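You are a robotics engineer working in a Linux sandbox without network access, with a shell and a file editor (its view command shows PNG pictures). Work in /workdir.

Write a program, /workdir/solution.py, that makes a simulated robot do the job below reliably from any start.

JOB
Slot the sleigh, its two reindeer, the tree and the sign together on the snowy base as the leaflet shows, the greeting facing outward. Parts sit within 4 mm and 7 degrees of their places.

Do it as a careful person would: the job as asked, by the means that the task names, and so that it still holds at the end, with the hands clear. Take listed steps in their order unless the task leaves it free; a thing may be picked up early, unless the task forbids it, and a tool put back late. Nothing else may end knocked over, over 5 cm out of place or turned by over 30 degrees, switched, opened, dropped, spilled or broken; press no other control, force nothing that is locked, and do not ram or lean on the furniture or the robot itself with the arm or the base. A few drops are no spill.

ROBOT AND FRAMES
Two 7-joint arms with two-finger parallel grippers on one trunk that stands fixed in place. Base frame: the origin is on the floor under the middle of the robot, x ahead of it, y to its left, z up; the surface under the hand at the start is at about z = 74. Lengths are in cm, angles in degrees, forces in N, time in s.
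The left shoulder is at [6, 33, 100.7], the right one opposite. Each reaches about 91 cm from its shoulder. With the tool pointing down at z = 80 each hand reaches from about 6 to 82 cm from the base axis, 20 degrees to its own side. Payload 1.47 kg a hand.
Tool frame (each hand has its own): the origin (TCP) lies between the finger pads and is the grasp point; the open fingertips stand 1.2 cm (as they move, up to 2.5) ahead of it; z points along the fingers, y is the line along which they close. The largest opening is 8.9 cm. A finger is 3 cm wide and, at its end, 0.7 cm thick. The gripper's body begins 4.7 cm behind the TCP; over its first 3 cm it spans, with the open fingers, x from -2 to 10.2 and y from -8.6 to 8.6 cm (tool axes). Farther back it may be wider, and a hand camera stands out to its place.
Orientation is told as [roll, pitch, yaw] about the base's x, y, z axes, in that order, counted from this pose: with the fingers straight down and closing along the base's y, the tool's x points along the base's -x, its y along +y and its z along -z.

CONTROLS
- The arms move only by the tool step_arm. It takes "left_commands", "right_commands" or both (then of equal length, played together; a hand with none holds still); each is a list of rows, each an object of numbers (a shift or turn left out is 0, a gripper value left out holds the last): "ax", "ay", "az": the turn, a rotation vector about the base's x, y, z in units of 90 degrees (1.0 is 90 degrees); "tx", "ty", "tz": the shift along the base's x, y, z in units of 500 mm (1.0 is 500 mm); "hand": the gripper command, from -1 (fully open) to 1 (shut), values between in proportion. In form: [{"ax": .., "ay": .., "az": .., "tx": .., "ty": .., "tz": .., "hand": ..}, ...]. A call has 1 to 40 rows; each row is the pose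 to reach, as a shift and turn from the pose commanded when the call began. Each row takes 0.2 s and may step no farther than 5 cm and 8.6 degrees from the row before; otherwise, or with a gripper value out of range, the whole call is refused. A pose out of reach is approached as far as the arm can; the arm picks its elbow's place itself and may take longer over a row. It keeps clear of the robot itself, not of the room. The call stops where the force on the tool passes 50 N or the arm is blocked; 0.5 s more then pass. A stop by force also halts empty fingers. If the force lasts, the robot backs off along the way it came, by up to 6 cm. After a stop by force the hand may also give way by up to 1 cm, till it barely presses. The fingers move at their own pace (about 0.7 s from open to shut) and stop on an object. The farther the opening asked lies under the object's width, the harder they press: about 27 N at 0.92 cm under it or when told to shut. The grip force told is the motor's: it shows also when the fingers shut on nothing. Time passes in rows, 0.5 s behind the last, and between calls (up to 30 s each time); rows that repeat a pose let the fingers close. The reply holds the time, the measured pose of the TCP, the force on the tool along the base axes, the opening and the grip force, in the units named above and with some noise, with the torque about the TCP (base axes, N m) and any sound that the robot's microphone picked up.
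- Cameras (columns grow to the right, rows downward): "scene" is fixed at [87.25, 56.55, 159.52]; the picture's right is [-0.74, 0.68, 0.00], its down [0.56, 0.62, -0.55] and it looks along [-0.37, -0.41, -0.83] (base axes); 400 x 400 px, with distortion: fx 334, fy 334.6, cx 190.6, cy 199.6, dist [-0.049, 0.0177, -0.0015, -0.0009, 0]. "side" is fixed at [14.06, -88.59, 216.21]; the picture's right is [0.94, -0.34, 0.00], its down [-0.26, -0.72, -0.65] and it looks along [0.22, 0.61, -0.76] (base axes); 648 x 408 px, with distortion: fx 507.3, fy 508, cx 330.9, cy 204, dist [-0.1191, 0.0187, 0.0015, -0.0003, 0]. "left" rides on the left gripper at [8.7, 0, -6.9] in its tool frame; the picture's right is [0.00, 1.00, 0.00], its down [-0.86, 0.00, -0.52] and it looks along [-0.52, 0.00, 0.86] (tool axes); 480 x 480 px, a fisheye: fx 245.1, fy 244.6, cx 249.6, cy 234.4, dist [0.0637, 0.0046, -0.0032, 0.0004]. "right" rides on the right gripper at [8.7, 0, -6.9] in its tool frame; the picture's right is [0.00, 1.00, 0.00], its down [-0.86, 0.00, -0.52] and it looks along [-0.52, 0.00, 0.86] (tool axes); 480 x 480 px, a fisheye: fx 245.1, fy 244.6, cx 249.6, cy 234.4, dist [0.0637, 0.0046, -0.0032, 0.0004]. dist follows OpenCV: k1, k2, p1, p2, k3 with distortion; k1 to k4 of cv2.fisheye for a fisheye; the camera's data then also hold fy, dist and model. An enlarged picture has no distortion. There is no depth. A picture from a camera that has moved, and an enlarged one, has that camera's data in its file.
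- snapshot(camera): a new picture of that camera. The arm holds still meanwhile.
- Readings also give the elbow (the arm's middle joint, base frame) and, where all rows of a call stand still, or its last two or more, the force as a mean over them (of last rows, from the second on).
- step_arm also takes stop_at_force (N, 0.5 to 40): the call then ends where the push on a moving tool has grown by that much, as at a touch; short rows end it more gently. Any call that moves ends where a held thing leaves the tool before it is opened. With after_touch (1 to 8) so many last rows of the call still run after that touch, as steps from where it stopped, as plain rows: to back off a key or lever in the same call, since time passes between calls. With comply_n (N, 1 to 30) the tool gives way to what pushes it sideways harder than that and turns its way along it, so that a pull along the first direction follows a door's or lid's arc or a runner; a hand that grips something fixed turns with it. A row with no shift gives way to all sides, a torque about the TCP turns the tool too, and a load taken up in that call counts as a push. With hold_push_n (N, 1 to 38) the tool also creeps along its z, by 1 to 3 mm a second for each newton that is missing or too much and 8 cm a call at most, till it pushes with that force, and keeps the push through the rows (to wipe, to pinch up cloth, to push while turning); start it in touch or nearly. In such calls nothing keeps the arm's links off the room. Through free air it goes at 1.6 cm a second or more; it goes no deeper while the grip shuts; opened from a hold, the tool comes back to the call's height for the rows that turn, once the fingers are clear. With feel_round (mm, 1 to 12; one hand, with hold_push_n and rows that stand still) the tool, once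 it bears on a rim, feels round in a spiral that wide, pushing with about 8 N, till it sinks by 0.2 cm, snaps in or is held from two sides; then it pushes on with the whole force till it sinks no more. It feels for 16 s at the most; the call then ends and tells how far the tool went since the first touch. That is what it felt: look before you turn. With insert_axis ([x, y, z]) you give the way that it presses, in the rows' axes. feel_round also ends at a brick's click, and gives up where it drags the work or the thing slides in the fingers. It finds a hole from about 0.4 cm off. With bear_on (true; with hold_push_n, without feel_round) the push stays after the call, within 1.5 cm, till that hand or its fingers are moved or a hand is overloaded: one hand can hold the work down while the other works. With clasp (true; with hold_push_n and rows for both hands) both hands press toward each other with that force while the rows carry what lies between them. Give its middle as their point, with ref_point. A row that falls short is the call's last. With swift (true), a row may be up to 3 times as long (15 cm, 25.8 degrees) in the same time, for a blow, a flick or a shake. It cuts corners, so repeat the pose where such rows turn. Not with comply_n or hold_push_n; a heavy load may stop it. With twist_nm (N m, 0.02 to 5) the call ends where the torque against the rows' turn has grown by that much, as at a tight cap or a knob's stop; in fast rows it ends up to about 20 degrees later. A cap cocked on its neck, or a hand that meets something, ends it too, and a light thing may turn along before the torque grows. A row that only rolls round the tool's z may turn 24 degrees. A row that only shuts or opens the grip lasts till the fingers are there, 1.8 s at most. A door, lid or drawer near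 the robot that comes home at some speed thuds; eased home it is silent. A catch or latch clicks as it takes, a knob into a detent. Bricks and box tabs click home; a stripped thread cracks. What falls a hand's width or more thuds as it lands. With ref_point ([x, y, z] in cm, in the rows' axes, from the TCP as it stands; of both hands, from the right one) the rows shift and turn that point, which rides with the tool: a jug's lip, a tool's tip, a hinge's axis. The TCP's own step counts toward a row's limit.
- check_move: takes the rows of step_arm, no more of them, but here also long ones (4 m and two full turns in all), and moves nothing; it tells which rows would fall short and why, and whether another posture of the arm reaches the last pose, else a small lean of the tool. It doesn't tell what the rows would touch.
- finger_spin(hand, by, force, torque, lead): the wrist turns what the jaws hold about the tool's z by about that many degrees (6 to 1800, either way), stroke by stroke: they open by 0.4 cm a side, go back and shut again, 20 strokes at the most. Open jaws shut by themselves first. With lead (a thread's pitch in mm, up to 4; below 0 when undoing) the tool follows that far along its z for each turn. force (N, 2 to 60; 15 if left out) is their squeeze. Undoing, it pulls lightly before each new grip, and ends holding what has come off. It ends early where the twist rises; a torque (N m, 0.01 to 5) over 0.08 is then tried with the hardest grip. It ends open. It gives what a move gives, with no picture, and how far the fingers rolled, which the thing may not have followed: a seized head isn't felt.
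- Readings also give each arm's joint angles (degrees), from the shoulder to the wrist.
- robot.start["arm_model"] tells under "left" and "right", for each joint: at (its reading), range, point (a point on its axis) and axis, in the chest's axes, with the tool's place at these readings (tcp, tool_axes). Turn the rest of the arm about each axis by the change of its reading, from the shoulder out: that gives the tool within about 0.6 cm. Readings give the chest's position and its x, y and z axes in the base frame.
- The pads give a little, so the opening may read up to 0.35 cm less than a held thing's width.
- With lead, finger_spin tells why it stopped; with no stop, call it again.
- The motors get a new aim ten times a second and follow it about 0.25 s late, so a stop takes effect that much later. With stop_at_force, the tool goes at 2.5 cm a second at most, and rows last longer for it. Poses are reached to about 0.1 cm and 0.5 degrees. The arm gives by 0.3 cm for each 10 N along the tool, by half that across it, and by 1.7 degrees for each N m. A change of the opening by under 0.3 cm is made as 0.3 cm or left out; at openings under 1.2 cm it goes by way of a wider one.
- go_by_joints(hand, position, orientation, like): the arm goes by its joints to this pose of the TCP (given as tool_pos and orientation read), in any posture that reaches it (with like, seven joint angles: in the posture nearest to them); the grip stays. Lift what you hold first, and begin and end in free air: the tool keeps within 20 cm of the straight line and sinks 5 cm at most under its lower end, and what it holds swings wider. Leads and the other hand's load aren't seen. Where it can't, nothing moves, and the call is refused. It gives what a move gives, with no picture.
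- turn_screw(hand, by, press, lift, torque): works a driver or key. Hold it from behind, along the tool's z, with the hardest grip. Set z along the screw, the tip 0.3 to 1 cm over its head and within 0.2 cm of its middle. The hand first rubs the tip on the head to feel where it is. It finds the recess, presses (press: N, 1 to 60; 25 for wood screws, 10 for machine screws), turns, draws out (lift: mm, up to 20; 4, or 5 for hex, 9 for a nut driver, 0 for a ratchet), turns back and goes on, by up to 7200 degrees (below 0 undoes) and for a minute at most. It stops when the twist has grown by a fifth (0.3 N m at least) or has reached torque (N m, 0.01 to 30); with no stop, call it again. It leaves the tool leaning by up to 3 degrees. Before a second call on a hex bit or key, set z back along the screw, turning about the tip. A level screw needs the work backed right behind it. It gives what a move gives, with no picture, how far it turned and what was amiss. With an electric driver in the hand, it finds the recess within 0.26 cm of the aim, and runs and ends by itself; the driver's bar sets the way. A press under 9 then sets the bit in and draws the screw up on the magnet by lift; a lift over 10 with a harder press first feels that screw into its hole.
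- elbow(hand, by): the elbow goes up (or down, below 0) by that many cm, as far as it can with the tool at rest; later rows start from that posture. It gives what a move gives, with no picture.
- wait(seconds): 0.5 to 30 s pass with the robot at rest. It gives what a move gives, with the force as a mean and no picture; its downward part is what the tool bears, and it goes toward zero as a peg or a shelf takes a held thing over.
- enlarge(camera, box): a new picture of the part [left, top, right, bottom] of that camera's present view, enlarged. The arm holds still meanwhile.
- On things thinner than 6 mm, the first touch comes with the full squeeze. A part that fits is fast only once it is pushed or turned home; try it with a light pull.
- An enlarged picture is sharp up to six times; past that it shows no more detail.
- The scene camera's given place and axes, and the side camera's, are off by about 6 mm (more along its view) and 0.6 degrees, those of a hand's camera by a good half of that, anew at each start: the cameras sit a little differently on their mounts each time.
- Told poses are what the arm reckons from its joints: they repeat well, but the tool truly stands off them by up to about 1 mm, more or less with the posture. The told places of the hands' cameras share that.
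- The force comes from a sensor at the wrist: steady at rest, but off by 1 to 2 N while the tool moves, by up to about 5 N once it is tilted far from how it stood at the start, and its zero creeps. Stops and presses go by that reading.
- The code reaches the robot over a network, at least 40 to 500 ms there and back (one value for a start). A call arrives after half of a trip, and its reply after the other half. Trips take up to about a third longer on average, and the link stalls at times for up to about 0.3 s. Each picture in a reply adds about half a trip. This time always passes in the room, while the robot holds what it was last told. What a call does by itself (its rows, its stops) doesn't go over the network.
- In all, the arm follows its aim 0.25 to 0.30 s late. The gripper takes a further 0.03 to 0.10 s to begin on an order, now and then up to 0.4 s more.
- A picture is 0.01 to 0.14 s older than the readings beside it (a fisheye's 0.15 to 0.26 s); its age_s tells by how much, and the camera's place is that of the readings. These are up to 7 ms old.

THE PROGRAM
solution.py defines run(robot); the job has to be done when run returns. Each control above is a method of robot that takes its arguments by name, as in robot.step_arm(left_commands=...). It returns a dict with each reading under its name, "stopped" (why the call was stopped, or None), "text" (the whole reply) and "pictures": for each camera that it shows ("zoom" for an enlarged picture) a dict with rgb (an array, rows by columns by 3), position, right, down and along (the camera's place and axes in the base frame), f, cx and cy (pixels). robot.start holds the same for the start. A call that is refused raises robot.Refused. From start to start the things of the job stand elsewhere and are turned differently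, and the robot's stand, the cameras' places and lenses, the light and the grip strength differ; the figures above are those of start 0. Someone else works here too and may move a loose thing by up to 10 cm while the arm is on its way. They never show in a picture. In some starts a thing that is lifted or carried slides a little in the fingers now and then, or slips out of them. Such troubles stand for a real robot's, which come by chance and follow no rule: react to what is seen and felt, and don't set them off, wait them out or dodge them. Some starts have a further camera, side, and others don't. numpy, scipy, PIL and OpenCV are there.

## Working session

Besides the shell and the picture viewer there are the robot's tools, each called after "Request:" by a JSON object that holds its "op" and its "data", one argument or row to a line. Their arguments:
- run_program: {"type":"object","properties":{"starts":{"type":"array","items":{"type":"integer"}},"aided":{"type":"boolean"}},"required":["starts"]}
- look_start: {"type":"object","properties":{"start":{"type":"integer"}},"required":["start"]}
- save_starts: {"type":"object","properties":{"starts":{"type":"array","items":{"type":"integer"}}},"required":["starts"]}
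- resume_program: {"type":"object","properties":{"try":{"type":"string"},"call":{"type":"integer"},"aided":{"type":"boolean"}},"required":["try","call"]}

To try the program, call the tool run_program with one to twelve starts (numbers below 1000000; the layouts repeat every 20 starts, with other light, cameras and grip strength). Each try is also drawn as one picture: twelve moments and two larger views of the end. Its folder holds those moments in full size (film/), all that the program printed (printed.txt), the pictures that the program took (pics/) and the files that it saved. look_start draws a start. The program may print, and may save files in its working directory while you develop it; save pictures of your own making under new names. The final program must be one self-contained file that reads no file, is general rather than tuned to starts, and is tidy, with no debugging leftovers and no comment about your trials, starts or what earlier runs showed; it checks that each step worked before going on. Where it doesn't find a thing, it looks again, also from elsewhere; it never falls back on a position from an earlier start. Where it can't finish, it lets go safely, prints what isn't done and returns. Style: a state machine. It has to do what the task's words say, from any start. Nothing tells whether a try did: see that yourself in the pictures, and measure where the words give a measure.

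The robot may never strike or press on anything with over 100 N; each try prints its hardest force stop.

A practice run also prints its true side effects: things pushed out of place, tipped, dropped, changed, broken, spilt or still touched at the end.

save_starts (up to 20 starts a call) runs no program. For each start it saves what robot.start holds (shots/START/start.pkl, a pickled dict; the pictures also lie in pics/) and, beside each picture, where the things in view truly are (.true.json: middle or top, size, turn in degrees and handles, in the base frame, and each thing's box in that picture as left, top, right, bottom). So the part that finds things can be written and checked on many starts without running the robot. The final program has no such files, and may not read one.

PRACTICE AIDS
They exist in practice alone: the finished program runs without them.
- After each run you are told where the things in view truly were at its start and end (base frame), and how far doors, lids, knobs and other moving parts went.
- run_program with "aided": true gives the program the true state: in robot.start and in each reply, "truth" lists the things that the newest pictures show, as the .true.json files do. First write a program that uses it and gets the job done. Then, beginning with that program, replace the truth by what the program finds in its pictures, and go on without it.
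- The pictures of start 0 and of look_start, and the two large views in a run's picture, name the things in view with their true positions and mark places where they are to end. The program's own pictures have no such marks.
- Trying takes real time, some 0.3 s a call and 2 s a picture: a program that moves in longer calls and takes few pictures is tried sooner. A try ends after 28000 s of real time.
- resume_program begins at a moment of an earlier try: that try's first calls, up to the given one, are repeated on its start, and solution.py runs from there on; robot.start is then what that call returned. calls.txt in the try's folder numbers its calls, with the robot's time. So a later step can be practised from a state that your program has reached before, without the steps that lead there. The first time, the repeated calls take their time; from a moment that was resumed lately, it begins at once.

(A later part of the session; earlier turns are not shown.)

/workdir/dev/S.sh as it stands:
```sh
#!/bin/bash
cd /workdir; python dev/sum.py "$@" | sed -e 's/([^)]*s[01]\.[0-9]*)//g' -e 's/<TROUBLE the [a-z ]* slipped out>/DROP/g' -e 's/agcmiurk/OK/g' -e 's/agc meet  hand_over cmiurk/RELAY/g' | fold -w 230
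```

View /workdir/tmp/strip.png

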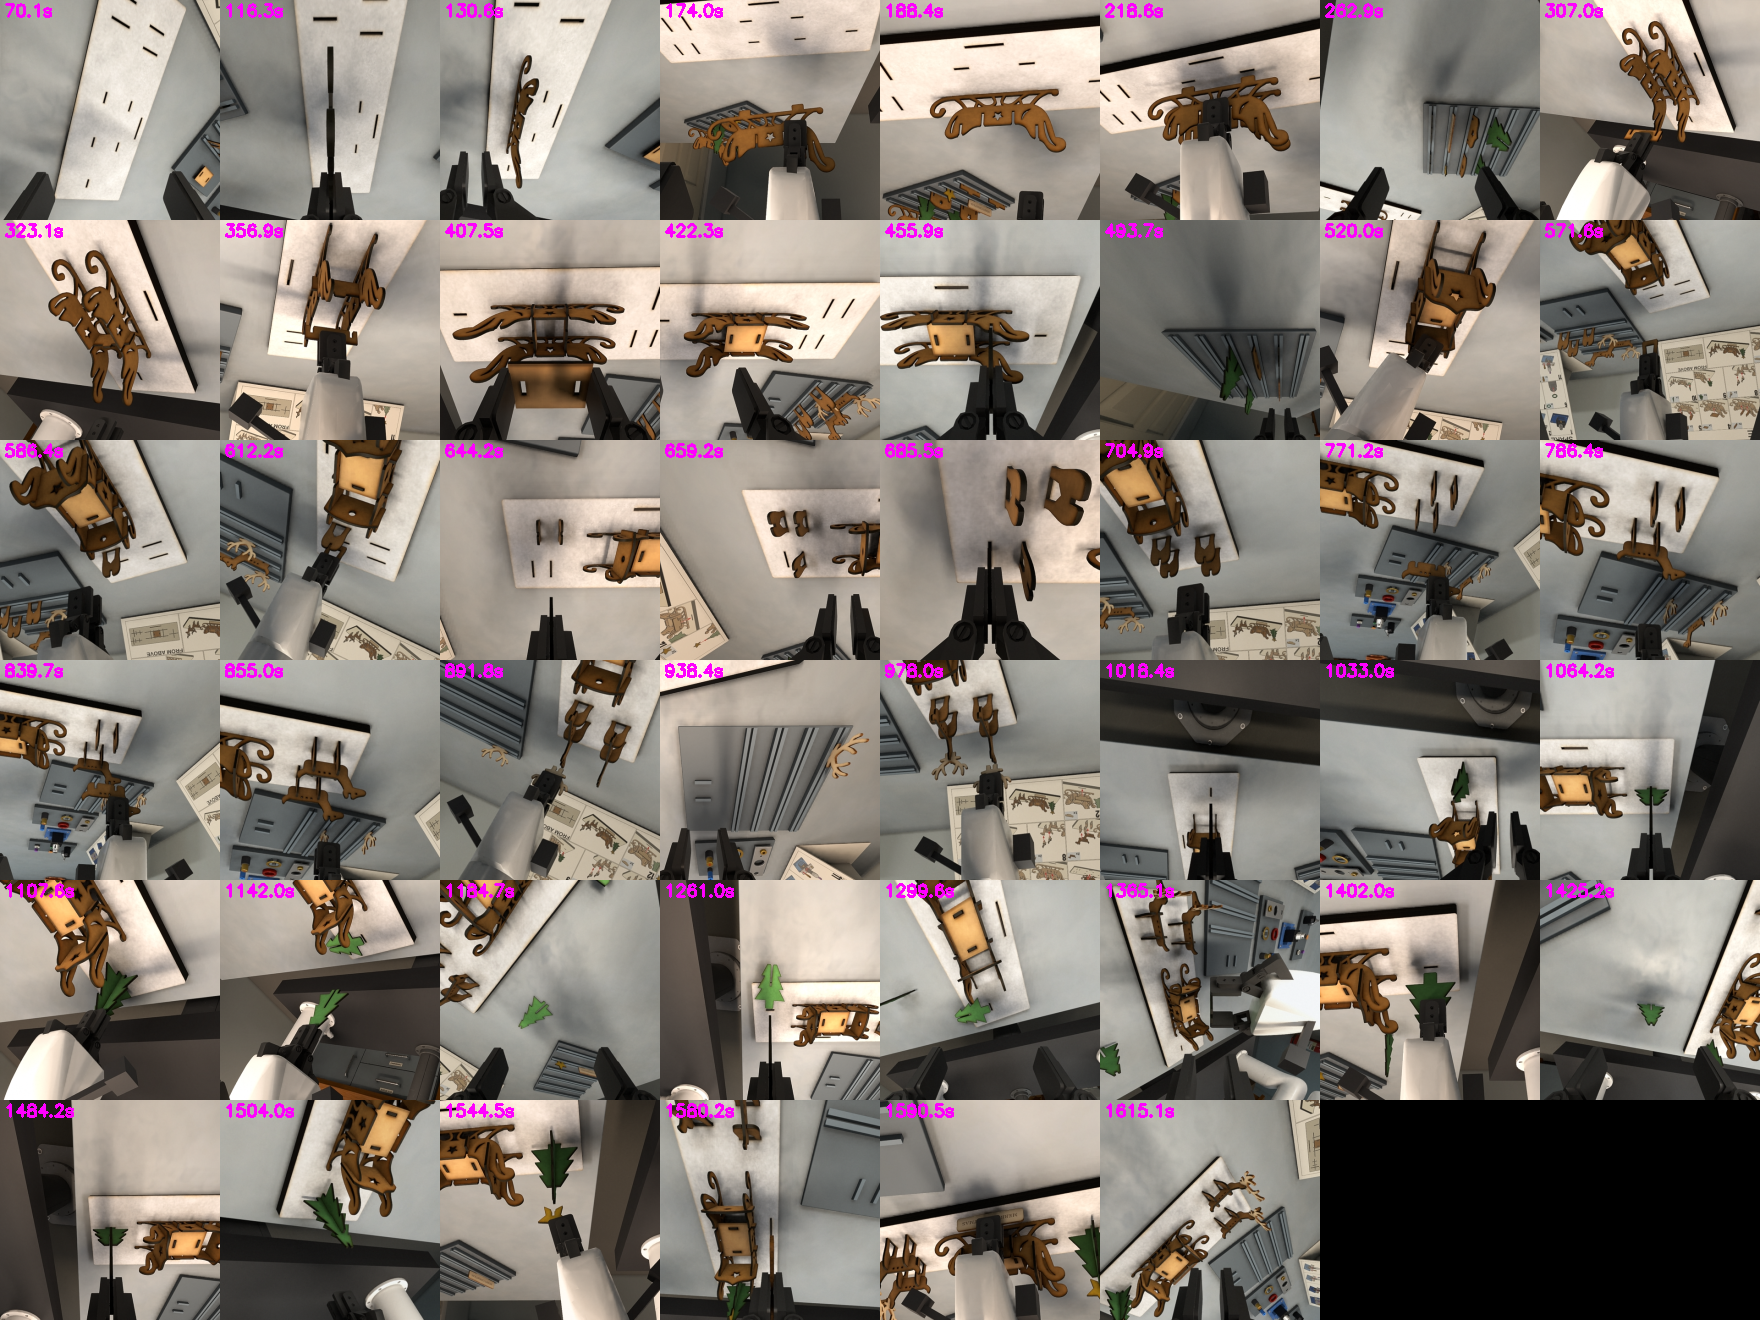

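Request:
{"op": "run_program", "data": {
  "starts": [612,613,614,615,616,617,618,619]
}}

```text
start 612: the program ran to its end; ended at 1567 s after 575 calls; force stops 0; side effects: none; picture: runs/040_start612/film.png
truly, at the start (base frame, cm): snowy base middle [61.0, 14.1, 74.8], turned 96.0 degrees; sleigh wall middle [66.0, 48.5, 80.5], turned -80.0 degrees; seat bearer middle [47.8, 50.5, 76.5], turned -80.0 degrees; sleigh wall middle [70.4, 49.3, 80.5], turned -80.0 degrees; seat bearer middle [49.6, 40.6, 76.5], turned -80.0 degrees; sleigh backrest middle [56.4, 52.0, 78.1], turned -80.0 degrees; sleigh dashboard middle [58.2, 42.2, 77.3], turned -80.0 degrees; sleigh seat middle [56.3, -18.6, 76.3], turned -93.0 degrees; short tree half middle [60.8, 52.8, 79.6], turned -80.0 degrees; tall tree half middle [62.6, 43.0, 80.3], turned -80.0 degrees; tree star middle [54.2, 39.6, 77.2], turned -80.0 degrees; greeting sign middle [52.3, 50.3, 76.8], turned -80.0 degrees; reindeer body middle [72.4, -15.7, 77.9], turned -93.0 degrees; reindeer leg piece middle [63.7, -11.9, 78.2], turned -93.0 degrees; reindeer leg piece middle [63.4, -18.9, 78.2], turned -93.0 degrees; antler piece middle [67.9, -16.1, 77.6], turned -93.0 degrees
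truly, at the end (base frame, cm): snowy base middle [41.7, 11.3, 74.8], turned 110.0 degrees; sleigh wall middle [40.0, 8.6, 79.9], turned 110.0 degrees; seat bearer middle [43.2, 7.1, 78.9], turned -161.0 degrees; sleigh wall middle [44.7, 10.2, 79.9], turned 110.0 degrees; seat bearer middle [41.8, 10.9, 78.9], turned -160.0 degrees; sleigh backrest middle [44.2, 4.3, 82.1], turned -161.0 degrees; sleigh dashboard middle [40.9, 13.5, 80.6], turned -161.0 degrees; sleigh seat middle [42.5, 9.0, 79.8], turned -71.0 degrees; short tree half middle [45.5, -3.5, 79.0], turned -70.0 degrees; tall tree half middle [45.5, -3.5, 80.6], turned -160.0 degrees; tree star middle [45.4, -3.5, 85.3], turned -71.0 degrees; greeting sign middle [47.8, 11.2, 76.2], turned 110.0 degrees; reindeer body middle [40.1, 24.9, 81.1], turned 110.0 degrees; reindeer leg piece middle [40.9, 22.4, 77.6], turned 20.0 degrees; reindeer leg piece middle [39.9, 25.5, 77.6], turned 20.0 degrees; antler piece middle [39.3, 27.2, 84.3], turned 20.0 degrees
Trouble: the wall slipped out
Trouble: the leg slipped out
Trouble: stopped in row 5 (right hand): the held thing left the tool; the commanded pose is now the measured one
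All parts are in place.

start 613: the program ran to its end; ended at 892 s after 447 calls; force stops 0; side effects: none; picture: runs/040_start613/film.png
truly, at the start (base frame, cm): snowy base middle [59.1, 16.1, 74.8], turned -180.0 degrees; sleigh wall middle [70.2, 38.3, 80.5], turned -122.0 degrees; seat bearer middle [58.1, 52.2, 76.5], turned -122.0 degrees; sleigh wall middle [73.9, 36.0, 80.5], turned -122.0 degrees; seat bearer middle [52.8, 43.7, 76.5], turned -122.0 degrees; sleigh backrest middle [65.6, 47.4, 78.1], turned -122.0 degrees; sleigh dashboard middle [60.2, 39.0, 77.3], turned -122.0 degrees; sleigh seat middle [50.0, -14.0, 76.3], turned -56.0 degrees; short tree half middle [69.3, 45.1, 79.6], turned -122.0 degrees; tall tree half middle [63.9, 36.6, 80.3], turned -122.0 degrees; tree star middle [55.5, 39.9, 77.2], turned -122.0 degrees; greeting sign middle [61.3, 49.0, 76.8], turned -122.0 degrees; reindeer body middle [61.2, -2.2, 77.9], turned -56.0 degrees; reindeer leg piece middle [52.0, -4.3, 78.2], turned -56.0 degrees; reindeer leg piece middle [55.9, -10.1, 78.2], turned -56.0 degrees; antler piece middle [57.9, -5.2, 77.6], turned -56.0 degrees
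truly, at the end (base frame, cm): snowy base middle [52.1, 16.2, 74.8], turned -180.0 degrees; sleigh wall middle [54.1, 13.7, 79.9], turned -180.0 degrees; seat bearer middle [56.5, 16.2, 78.9], turned -90.0 degrees; sleigh wall middle [54.1, 18.7, 79.9], turned -180.0 degrees; seat bearer middle [52.5, 16.2, 78.9], turned -90.0 degrees; sleigh backrest middle [59.5, 16.2, 82.1], turned -90.0 degrees; sleigh dashboard middle [49.7, 16.2, 80.6], turned -90.0 degrees; sleigh seat middle [54.5, 16.2, 79.8], turned 0.0 degrees; short tree half middle [67.3, 14.8, 79.0], turned -180.0 degrees; tall tree half middle [67.3, 14.8, 80.6], turned -90.0 degrees; tree star middle [67.3, 14.8, 85.3], turned -179.0 degrees; greeting sign middle [54.3, 21.9, 76.2], turned -180.0 degrees; reindeer body middle [38.8, 19.1, 81.1], turned -180.0 degrees; reindeer leg piece middle [41.4, 19.1, 77.6], turned -90.0 degrees; reindeer leg piece middle [38.2, 19.1, 77.6], turned -90.0 degrees; antler piece middle [36.5, 19.1, 84.3], turned -90.0 degrees
All parts are in place.

start 614: the program ran to its end; ended at 1482 s after 668 calls; force stops 0; side effects: none; picture: runs/040_start614/film.png
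truly, at the start (base frame, cm): snowy base middle [55.4, -6.2, 74.8], turned 147.0 degrees; sleigh wall middle [63.7, 27.3, 80.5], turned -90.0 degrees; seat bearer middle [46.0, 32.4, 76.5], turned -90.0 degrees; sleigh wall middle [68.1, 27.3, 80.5], turned -90.0 degrees; seat bearer middle [46.1, 22.4, 76.5], turned -90.0 degrees; sleigh backrest middle [54.8, 32.4, 78.1], turned -90.0 degrees; sleigh dashboard middle [54.9, 22.4, 77.3], turned -90.0 degrees; sleigh seat middle [56.2, -39.5, 76.3], turned -89.0 degrees; short tree half middle [59.2, 32.5, 79.6], turned -90.0 degrees; tall tree half middle [59.3, 22.5, 80.3], turned -90.0 degrees; tree star middle [50.5, 20.6, 77.2], turned -90.0 degrees; greeting sign middle [50.4, 31.4, 76.8], turned -90.0 degrees; reindeer body middle [72.0, -35.4, 77.9], turned -89.0 degrees; reindeer leg piece middle [63.1, -32.3, 78.2], turned -89.0 degrees; reindeer leg piece middle [63.3, -39.3, 78.2], turned -89.0 degrees; antler piece middle [67.6, -36.2, 77.6], turned -89.0 degrees
truly, at the end (base frame, cm): snowy base middle [46.8, 0.5, 74.8], turned 144.0 degrees; sleigh wall middle [47.0, -2.7, 79.9], turned 144.0 degrees; seat bearer middle [50.4, -2.1, 78.9], turned -126.0 degrees; sleigh wall middle [49.9, 1.3, 79.9], turned 144.0 degrees; seat bearer middle [47.1, 0.2, 78.9], turned -126.0 degrees; sleigh backrest middle [52.8, -3.8, 82.1], turned -126.0 degrees; sleigh dashboard middle [44.8, 1.9, 80.6], turned -126.0 degrees; sleigh seat middle [48.7, -0.9, 79.8], turned -36.0 degrees; short tree half middle [58.3, -9.6, 79.0], turned 144.0 degrees; tall tree half middle [58.3, -9.6, 80.6], turned -126.0 degrees; tree star middle [58.3, -9.6, 85.3], turned -37.0 degrees; greeting sign middle [51.9, 3.8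, 76.2], turned 144.0 degrees; reindeer body middle [37.8, 10.7, 81.1], turned 144.0 degrees; reindeer leg piece middle [39.9, 9.2, 77.6], turned -126.0 degrees; reindeer leg piece middle [37.3, 11.1, 77.6], turned 54.0 degrees; antler piece middle [35.9, 12.1, 84.3], turned 54.0 degrees
Trouble: the seat slipped out
Trouble: the backrest slipped out
Trouble: the body slipped out
Trouble: the antlers slipped out
All parts are in place.

start 615: the program ran to its end; ended at 1025 s after 480 calls; force stops 0; side effects: none; picture: runs/040_start615/film.png
truly, at the start (base frame, cm): snowy base middle [52.4, -8.0, 74.8], turned 0.0 degrees; sleigh wall middle [65.2, 30.4, 80.5], turned -87.0 degrees; seat bearer middle [47.4, 34.8, 76.5], turned -87.0 degrees; sleigh wall middle [69.6, 30.6, 80.5], turned -87.0 degrees; seat bearer middle [47.9, 24.8, 76.5], turned -87.0 degrees; sleigh backrest middle [56.2, 35.2, 78.1], turned -87.0 degrees; sleigh dashboard middle [56.6, 25.2, 77.3], turned -87.0 degrees; sleigh seat middle [47.6, -34.7, 76.3], turned -93.0 degrees; short tree half middle [60.6, 35.4, 79.6], turned -87.0 degrees; tall tree half middle [61.0, 25.4, 80.3], turned -87.0 degrees; tree star middle [52.3, 23.2, 77.2], turned -87.0 degrees; greeting sign middle [51.9, 34.0, 76.8], turned -87.0 degrees; reindeer body middle [63.7, -32.0, 77.9], turned -93.0 degrees; reindeer leg piece middle [55.1, -28.1, 78.2], turned -93.0 degrees; reindeer leg piece middle [54.7, -35.1, 78.2], turned -93.0 degrees; antler piece middle [59.3, -32.4, 77.6], turned -93.0 degrees
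truly, at the end (base frame, cm): snowy base middle [52.4, -7.9, 74.8], turned 0.0 degrees; sleigh wall middle [50.3, -5.4, 79.9], turned 0.0 degrees; seat bearer middle [47.9, -7.9, 78.9], turned -90.0 degrees; sleigh wall middle [50.3, -10.4, 79.9], turned 0.0 degrees; seat bearer middle [51.9, -7.9, 78.9], turned -90.0 degrees; sleigh backrest middle [44.9, -7.9, 82.1], turned -90.0 degrees; sleigh dashboard middle [54.7, -7.9, 80.6], turned -90.0 degrees; sleigh seat middle [49.9, -7.9, 79.8], turned 0.0 degrees; short tree half middle [37.2, -6.5, 79.0], turned 180.0 degrees; tall tree half middle [37.2, -6.5, 80.6], turned -90.0 degrees; tree star middle [37.2, -6.5, 85.3], turned -180.0 degrees; greeting sign middle [50.2, -13.6, 76.2], turned 0.0 degrees; reindeer body middle [65.6, -11.0, 81.1], turned 0.0 degrees; reindeer leg piece middle [63.1, -11.0, 77.6], turned -90.0 degrees; reindeer leg piece middle [66.3, -10.9, 77.6], turned -90.0 degrees; antler piece middle [68.0, -10.9, 84.3], turned -90.0 degrees
Trouble: the leg slipped out
Trouble: the left arm did not get there
All parts are in place.

start 616: the program ran to its end; ended at 1048 s after 483 calls; force stops 0; side effects: none; picture: runs/040_start616/film.png
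truly, at the start (base frame, cm): snowy base middle [52.4, 13.5, 74.8], turned -18.0 degrees; sleigh wall middle [61.7, 46.8, 80.5], turned -84.0 degrees; seat bearer middle [43.6, 50.1, 76.5], turned -84.0 degrees; sleigh wall middle [66.1, 47.3, 80.5], turned -84.0 degrees; seat bearer middle [44.7, 40.1, 76.5], turned -84.0 degrees; sleigh backrest middle [52.4, 51.0, 78.1], turned -84.0 degrees; sleigh dashboard middle [53.5, 41.1, 77.3], turned -84.0 degrees; sleigh seat middle [54.2, -20.0, 76.3], turned -78.0 degrees; short tree half middle [56.7, 51.5, 79.6], turned -84.0 degrees; tall tree half middle [57.8, 41.6, 80.3], turned -84.0 degrees; tree star middle [49.3, 38.8, 77.2], turned -84.0 degrees; greeting sign middle [48.1, 49.6, 76.8], turned -84.0 degrees; reindeer body middle [68.9, -13.0, 77.9], turned -78.0 degrees; reindeer leg piece middle [59.6, -11.6, 78.2], turned -78.0 degrees; reindeer leg piece middle [61.1, -18.4, 78.2], turned -78.0 degrees; antler piece middle [64.8, -14.6, 77.6], turned -78.0 degrees
truly, at the end (base frame, cm): snowy base middle [48.0, 11.9, 74.8], turned -38.0 degrees; sleigh wall middle [48.0, 15.1, 79.9], turned -38.0 degrees; seat bearer middle [44.6, 14.6, 78.9], turned -128.0 degrees; sleigh wall middle [44.9, 11.1, 79.9], turned -38.0 degrees; seat bearer middle [47.7, 12.1, 78.9], turned -128.0 degrees; sleigh backrest middle [42.2, 16.4, 82.1], turned -128.0 degrees; sleigh dashboard middle [49.9, 10.4, 80.6], turned -128.0 degrees; sleigh seat middle [46.2, 13.4, 79.8], turned -38.0 degrees; short tree half middle [36.9, 22.3, 79.0], turned -38.0 degrees; tall tree half middle [36.9, 22.3, 80.6], turned -128.0 degrees; tree star middle [37.0, 22.3, 85.3], turned -38.0 degrees; greeting sign middle [42.8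, 8.8, 76.2], turned -38.0 degrees; reindeer body middle [56.6, 1.3, 81.0], turned -38.0 degrees; reindeer leg piece middle [54.6, 2.9, 77.6], turned -128.0 degrees; reindeer leg piece middle [57.1, 1.0, 77.6], turned -128.0 degrees; antler piece middle [58.5, -0.1, 84.3], turned -128.0 degrees
Trouble: the antlers slipped out
All parts are in place.

start 617: the program ran to its end; ended at 1239 s after 519 calls; force stops 0; side effects: none; picture: runs/040_start617/film.png
truly, at the start (base frame, cm): snowy base middle [58.7, 1.6, 74.8], turned -9.0 degrees; sleigh wall middle [66.4, 31.0, 80.5], turned -64.0 degrees; seat bearer middle [48.3, 27.8, 76.5], turned -64.0 degrees; sleigh wall middle [70.3, 33.0, 80.5], turned -64.0 degrees; seat bearer middle [52.8, 18.9, 76.5], turned -64.0 degrees; sleigh backrest middle [56.2, 31.8, 78.1], turned -64.0 degrees; sleigh dashboard middle [60.7, 22.8, 77.3], turned -64.0 degrees; sleigh seat middle [50.0, -24.8, 76.3], turned -97.0 degrees; short tree half middle [60.1, 33.7, 79.6], turned -64.0 degrees; tall tree half middle [64.6, 24.8, 80.3], turned -64.0 degrees; tree star middle [57.5, 19.2, 77.2], turned -64.0 degrees; greeting sign middle [52.7, 28.9, 76.8], turned -64.0 degrees; reindeer body middle [66.2, -23.2, 77.9], turned -97.0 degrees; reindeer leg piece middle [57.9, -18.7, 78.2], turned -97.0 degrees; reindeer leg piece middle [57.1, -25.7, 78.2], turned -97.0 degrees; antler piece middle [61.8, -23.3, 77.6], turned -97.0 degrees
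truly, at the end (base frame, cm): snowy base middle [50.4, -2.7, 74.8], turned -7.0 degrees; sleigh wall middle [48.7, 0.0, 79.9], turned -7.0 degrees; seat bearer middle [46.1, -2.2, 78.9], turned -97.0 degrees; sleigh wall middle [48.1, -5.0, 79.9], turned -7.0 degrees; seat bearer middle [50.0, -2.7, 78.9], turned -97.0 degrees; sleigh backrest middle [43.1, -1.8, 82.1], turned -97.0 degrees; sleigh dashboard middle [52.8, -3.1, 80.6], turned -97.0 degrees; sleigh seat middle [48.0, -2.4, 79.8], turned -7.0 degrees; short tree half middle [35.5, 0.6, 79.0], turned 173.0 degrees; tall tree half middle [35.6, 0.6, 80.6], turned -97.0 degrees; tree star middle [35.6, 0.6, 85.3], turned -7.0 degrees; greeting sign middle [47.5, -8.1, 76.2], turned -7.0 degrees; reindeer body middle [63.2, -7.4, 81.1], turned -7.0 degrees; reindeer leg piece middle [60.7, -7.1, 77.6], turned -97.0 degrees; reindeer leg piece middle [63.8, -7.5, 77.6], turned -97.0 degrees; antler piece middle [65.6, -7.7, 84.3], turned -97.0 degrees
Trouble: the leg slipped out
Trouble: the leg slipped out
All parts are in place.

start 618: the program ran to its end; ended at 971 s after 451 calls; force stops 0; side effects: none; picture: runs/040_start618/film.png
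truly, at the start (base frame, cm): snowy base middle [47.2, 11.9, 74.8], turned -127.0 degrees; sleigh wall middle [69.0, 45.4, 80.5], turned -91.0 degrees; seat bearer middle [51.5, 50.9, 76.5], turned -91.0 degrees; sleigh wall middle [73.4, 45.3, 80.5], turned -91.0 degrees; seat bearer middle [51.3, 40.9, 76.5], turned -91.0 degrees; sleigh backrest middle [60.3, 50.7, 78.1], turned -91.0 degrees; sleigh dashboard middle [60.1, 40.7, 77.3], turned -91.0 degrees; sleigh seat middle [51.7, -22.5, 76.3], turned -84.0 degrees; short tree half middle [64.7, 50.6, 79.6], turned -91.0 degrees; tall tree half middle [64.5, 40.6, 80.3], turned -91.0 degrees; tree star middle [55.6, 39.0, 77.2], turned -91.0 degrees; greeting sign middle [55.9, 49.8, 76.8], turned -91.0 degrees; reindeer body middle [67.0, -17.1, 77.9], turned -84.0 degrees; reindeer leg piece middle [57.9, -14.7, 78.2], turned -84.0 degrees; reindeer leg piece middle [58.7, -21.7, 78.2], turned -84.0 degrees; antler piece middle [62.8, -18.2, 77.6], turned -84.0 degrees
truly, at the end (base frame, cm): snowy base middle [47.0, 11.7, 74.8], turned -127.0 degrees; sleigh wall middle [50.2, 11.8, 79.9], turned -127.0 degrees; seat bearer middle [49.7, 15.1, 78.9], turned 143.0 degrees; sleigh wall middle [46.2, 14.7, 79.9], turned -127.0 degrees; seat bearer middle [47.3, 12.0, 78.9], turned 143.0 degrees; sleigh backrest middle [51.5, 17.5, 82.1], turned 143.0 degrees; sleigh dashboard middle [45.6, 9.7, 80.6], turned 143.0 degrees; sleigh seat middle [48.5, 13.6, 79.8], turned -128.0 degrees; short tree half middle [57.3, 22.9, 79.0], turned -127.0 degrees; tall tree half middle [57.3, 22.9, 80.6], turned -36.0 degrees; tree star middle [57.3, 22.9, 85.3], turned -127.0 degrees; greeting sign middle [43.8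, 16.8, 76.2], turned -127.0 degrees; reindeer body middle [36.7, 2.8, 81.1], turned -128.0 degrees; reindeer leg piece middle [38.2, 4.9, 77.6], turned -37.0 degrees; reindeer leg piece middle [36.3, 2.3, 77.6], turned -37.0 degrees; antler piece middle [35.2, 0.9, 84.3], turned -37.0 degrees
Trouble: the wall slipped out
All parts are in place.

start 619: the program ran to its end; ended at 917 s after 455 calls; force stops 0; side effects: none; picture: runs/040_start619/film.png
truly, at the start (base frame, cm): snowy base middle [51.3, -3.8, 74.8], turned -1.0 degrees; sleigh wall middle [60.9, 24.2, 80.5], turned -115.0 degrees; seat bearer middle [47.2, 36.4, 76.5], turned -115.0 degrees; sleigh wall middle [64.9, 22.4, 80.5], turned -115.0 degrees; seat bearer middle [42.9, 27.3, 76.5], turned -115.0 degrees; sleigh backrest middle [55.2, 32.6, 78.1], turned -115.0 degrees; sleigh dashboard middle [50.9, 23.6, 77.3], turned -115.0 degrees; sleigh seat middle [44.6, -39.1, 76.3], turned -70.0 degrees; short tree half middle [59.1, 30.8, 79.6], turned -115.0 degrees; tall tree half middle [54.9, 21.7, 80.3], turned -115.0 degrees; tree star middle [46.2, 23.8, 77.2], turned -115.0 degrees; greeting sign middle [50.7, 33.6, 76.8], turned -115.0 degrees; reindeer body middle [58.2, -30.1, 77.9], turned -70.0 degrees; reindeer leg piece middle [48.8, -30.0, 78.2], turned -70.0 degrees; reindeer leg piece middle [51.3, -36.6, 78.2], turned -70.0 degrees; antler piece middle [54.3, -32.2, 77.6], turned -70.0 degrees
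truly, at the end (base frame, cm): snowy base middle [50.1, -5.2, 74.8], turned 0.0 degrees; sleigh wall middle [48.1, -2.7, 79.9], turned 0.0 degrees; seat bearer middle [45.7, -5.2, 78.9], turned -90.0 degrees; sleigh wall middle [48.1, -7.7, 79.9], turned 0.0 degrees; seat bearer middle [49.7, -5.2, 78.9], turned -90.0 degrees; sleigh backrest middle [42.7, -5.2, 82.1], turned -90.0 degrees; sleigh dashboard middle [52.5, -5.2, 80.6], turned -90.0 degrees; sleigh seat middle [47.7, -5.1, 79.8], turned 0.0 degrees; short tree half middle [34.9, -3.8, 79.0], turned 180.0 degrees; tall tree half middle [34.9, -3.8, 80.6], turned -91.0 degrees; tree star middle [34.9, -3.8, 85.3], turned -180.0 degrees; greeting sign middle [47.9, -10.8, 76.2], turned 0.0 degrees; reindeer body middle [63.4, -8.1, 81.1], turned 0.0 degrees; reindeer leg piece middle [60.8, -8.2, 77.6], turned -90.0 degrees; reindeer leg piece middle [64.0, -8.1, 77.6], turned -90.0 degrees; antler piece middle [65.7, -8.1, 84.3], turned -90.0 degrees
All parts are in place.
```

```bash
cd /workdir/dev; export PYTHONDONTWRITEBYTECODE=1 OMP_NUM_THREADS=1; cat > ends040.txt <<'E'
612:41.7 11.3 74.8 110;40.0 8.6 79.9 110;43.2 7.1 78.9 -161;44.7 10.2 79.9 110;41.8 10.9 78.9 -160;44.2 4.3 82.1 -161;40.9 13.5 80.6 -161;42.5 9.0 79.8 -71;45.5 -3.5 79.0 -70;45.5 -3.5 80.6 -160;45.4 -3.5 85.3 -71;47.8 11.2 76.2 110;40.1 24.9 81.1 110;40.9 22.4 77.6 20;39.9 25.5 77.6 20;39.3 27.2 84.3 20
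613:52.1 16.2 74.8 -180;54.1 13.7 79.9 -180;56.5 16.2 78.9 -90;54.1 18.7 79.9 -180;52.5 16.2 78.9 -90;59.5 16.2 82.1 -90;49.7 16.2 80.6 -90;54.5 16.2 79.8 0;67.3 14.8 79.0 -180;67.3 14.8 80.6 -90;67.3 14.8 85.3 -179;54.3 21.9 76.2 -180;38.8 19.1 81.1 -180;41.4 19.1 77.6 -90;38.2 19.1 77.6 -90;36.5 19.1 84.3 -90
614:46.8 0.5 74.8 144;47.0 -2.7 79.9 144;50.4 -2.1 78.9 -126;49.9 1.3 79.9 144;47.1 0.2 78.9 -126;52.8 -3.8 82.1 -126;44.8 1.9 80.6 -126;48.7 -0.9 79.8 -36;58.3 -9.6 79.0 144;58.3 -9.6 80.6 -126;58.3 -9.6 85.3 -37;51.9 3.8 76.2 144;37.8 10.7 81.1 144;39.9 9.2 77.6 -126;37.3 11.1 77.6 54;35.9 12.1 84.3 54
615:52.4 -7.9 74.8 0;50.3 -5.4 79.9 0;47.9 -7.9 78.9 -90;50.3 -10.4 79.9 0;51.9 -7.9 78.9 -90;44.9 -7.9 82.1 -90;54.7 -7.9 80.6 -90;49.9 -7.9 79.8 0;37.2 -6.5 79.0 180;37.2 -6.5 80.6 -90;37.2 -6.5 85.3 -180;50.2 -13.6 76.2 0;65.6 -11.0 81.1 0;63.1 -11.0 77.6 -90;66.3 -10.9 77.6 -90;68.0 -10.9 84.3 -90
616:48.0 11.9 74.8 -38;48.0 15.1 79.9 -38;44.6 14.6 78.9 -128;44.9 11.1 79.9 -38;47.7 12.1 78.9 -128;42.2 16.4 82.1 -128;49.9 10.4 80.6 -128;46.2 13.4 79.8 -38;36.9 22.3 79.0 -38;36.9 22.3 80.6 -128;37.0 22.3 85.3 -38;42.8 8.8 76.2 -38;56.6 1.3 81.0 -38;54.6 2.9 77.6 -128;57.1 1.0 77.6 -128;58.5 -0.1 84.3 -128
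617:50.4 -2.7 74.8 -7;48.7 0.0 79.9 -7;46.1 -2.2 78.9 -97;48.1 -5.0 79.9 -7;50.0 -2.7 78.9 -97;43.1 -1.8 82.1 -97;52.8 -3.1 80.6 -97;48.0 -2.4 79.8 -7;35.5 0.6 79.0 173;35.6 0.6 80.6 -97;35.6 0.6 85.3 -7;47.5 -8.1 76.2 -7;63.2 -7.4 81.1 -7;60.7 -7.1 77.6 -97;63.8 -7.5 77.6 -97;65.6 -7.7 84.3 -97
618:47.0 11.7 74.8 -127;50.2 11.8 79.9 -127;49.7 15.1 78.9 143;46.2 14.7 79.9 -127;47.3 12.0 78.9 143;51.5 17.5 82.1 143;45.6 9.7 80.6 143;48.5 13.6 79.8 -128;57.3 22.9 79.0 -127;57.3 22.9 80.6 -36;57.3 22.9 85.3 -127;43.8 16.8 76.2 -127;36.7 2.8 81.1 -128;38.2 4.9 77.6 -37;36.3 2.3 77.6 -37;35.2 0.9 84.3 -37
619:50.1 -5.2 74.8 0;48.1 -2.7 79.9 0;45.7 -5.2 78.9 -90;48.1 -7.7 79.9 0;49.7 -5.2 78.9 -90;42.7 -5.2 82.1 -90;52.5 -5.2 80.6 -90;47.7 -5.1 79.8 0;34.9 -3.8 79.0 180;34.9 -3.8 80.6 -91;34.9 -3.8 85.3 -180;47.9 -10.8 76.2 0;63.4 -8.1 81.1 0;60.8 -8.2 77.6 -90;64.0 -8.1 77.6 -90;65.7 -8.1 84.3 -90
E
python meas.py 040 ends040.txt; cd ..; python dev/endpics.py 040 '{"612":[41.7,11.3,110],"613":[52.1,16.2,180],"614":[46.8,0.5,144],"615":[52.4,-7.9,0],"616":[48.0,11.9,-38],"617":[50.4,-2.7,-7],"618":[47.0,11.7,-127],"619":[50.1,-5.2,0]}'; echo; cat runs/039_*/printed.txt runs/040_*/printed.txt | sed -e 's/the [a-z ]* slipped out/slipped out/' | cut -c1-90 | sort | uniq -c; grep -lE "slipped|left the tool" runs/039_*/printed.txt runs/040_*/printed.txt | wc -l; md5sum solution.py runs/039_*/solution.py runs/040_*/solution.py | cut -c1-32 | uniq -c
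```

```text
612 listed: worst 1.5 mm (body), 0.5 deg | 4 views: leg 1.0mm 0.9deg (0.96), leg 0.9mm 0.5deg (0.98), body 1.2mm 0.9deg (0.91), antlers 1.6mm 0.9deg (0.80)
613 listed: worst 1.2 mm (body), 0.8 deg | 4 views: leg 1.5mm 1.0deg (0.94), leg 0.3mm 0.8deg (0.98), body 0.2mm 0.7deg (0.97), antlers 0.3mm 0.6deg (0.85)
614 listed: worst 1.1 mm (body), 1.0 deg | 4 views: leg 0.6mm 1.3deg (0.94), leg 0.7mm 1.1deg (0.95), body 0.5mm 0.9deg (0.94), antlers 0.5mm 1.5deg (0.88)
615 listed: worst 1.4 mm (body), 0.1 deg | 4 views: leg 0.7mm 0.4deg (0.97), leg 0.3mm 0.5deg (0.99), body 0.5mm 1.7deg (0.93), antlers 0.6mm 0.4deg (0.93)
616 listed: worst 1.3 mm (star), 0.0 deg | 4 views: leg 0.4mm 0.3deg (0.97), leg 0.7mm 0.8deg (0.94), body 0.5mm 0.6deg (0.95), antlers 0.6mm 0.5deg (0.90)
617 listed: worst 1.2 mm (dashboard), 0.3 deg | 4 views: leg 0.3mm 0.9deg (0.98), leg 0.3mm 0.7deg (0.99), body 0.4mm 0.3deg (0.97), antlers 0.3mm 0.4deg (0.83)
618 listed: worst 1.7 mm (body), 1.0 deg | 4 views: leg 0.6mm 1.3deg (0.98), leg 0.3mm 2.2deg (0.97), body 0.1mm 0.6deg (0.94), antlers 0.5mm 0.6deg (0.93)
619 listed: worst 1.3 mm (body), 1.1 deg | 4 views: leg 0.2mm 0.4deg (0.99), leg 0.3mm 0.6deg (0.99), body 0.5mm 0.6deg (0.95), antlers 0.4mm 0.5deg (0.76)

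     20 All parts are in place.
     14 Trouble: slipped out
      1 Trouble: stopped in row 5 (right hand): the held thing left the tool; the commanded pose i
      1 Trouble: the left arm did not get there
8
     21 9eb037539122641d9589881197b238da
```

View /workdir/tmp/ends.png

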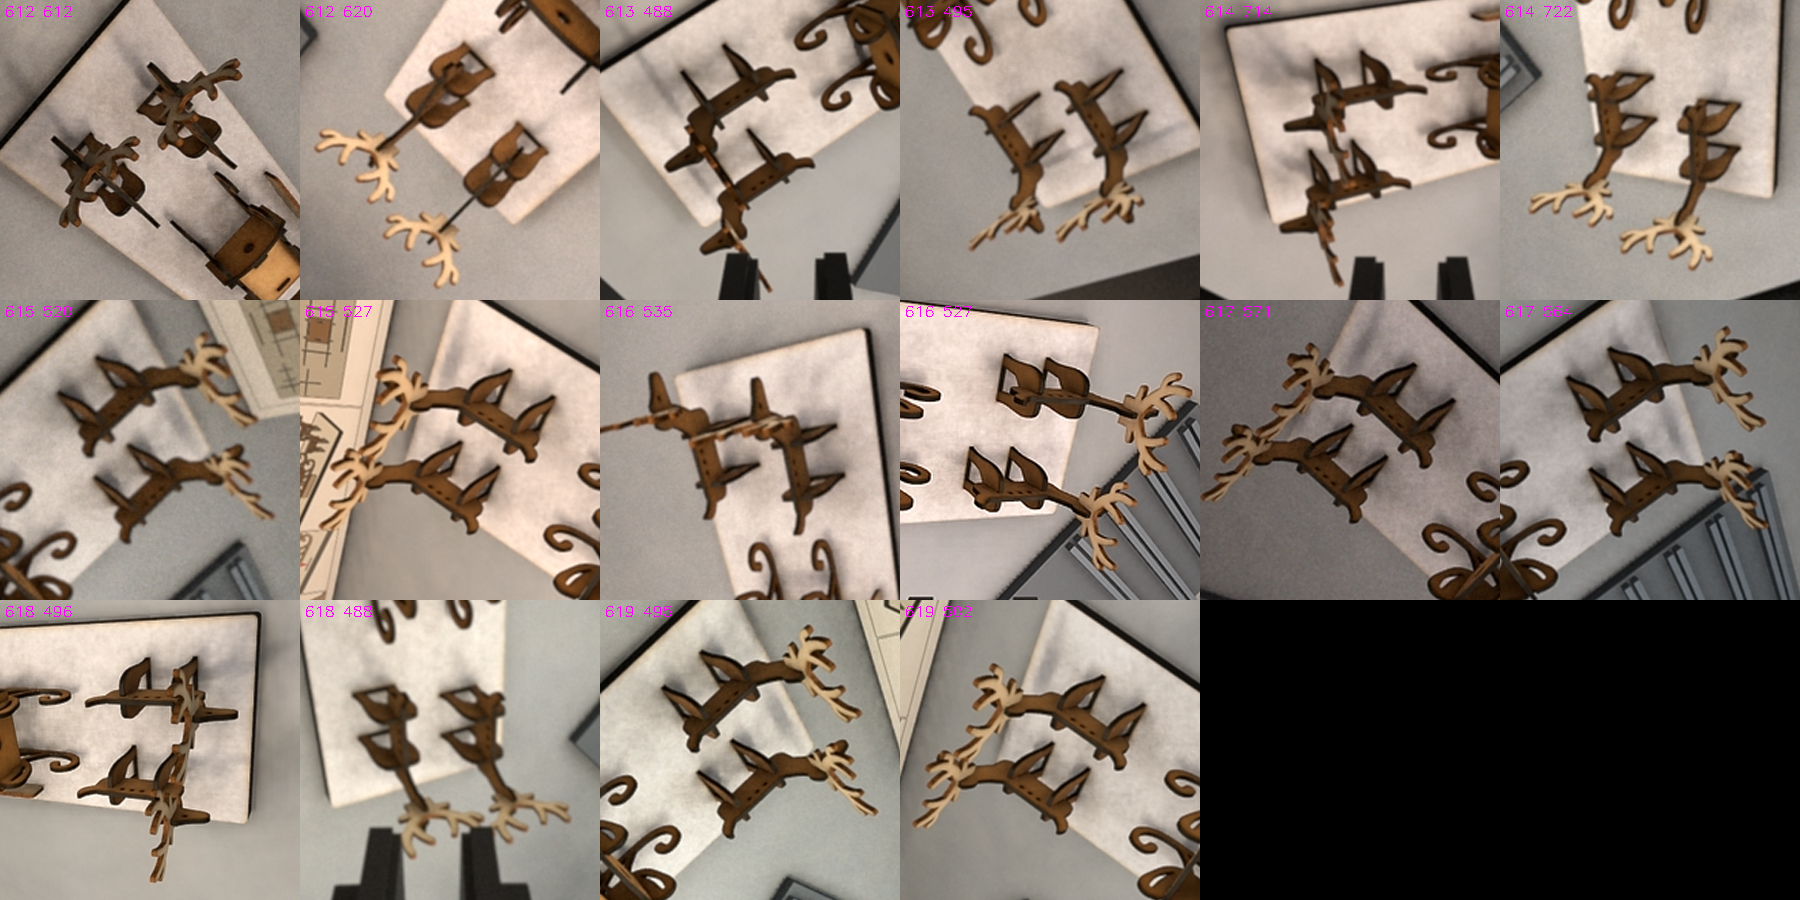

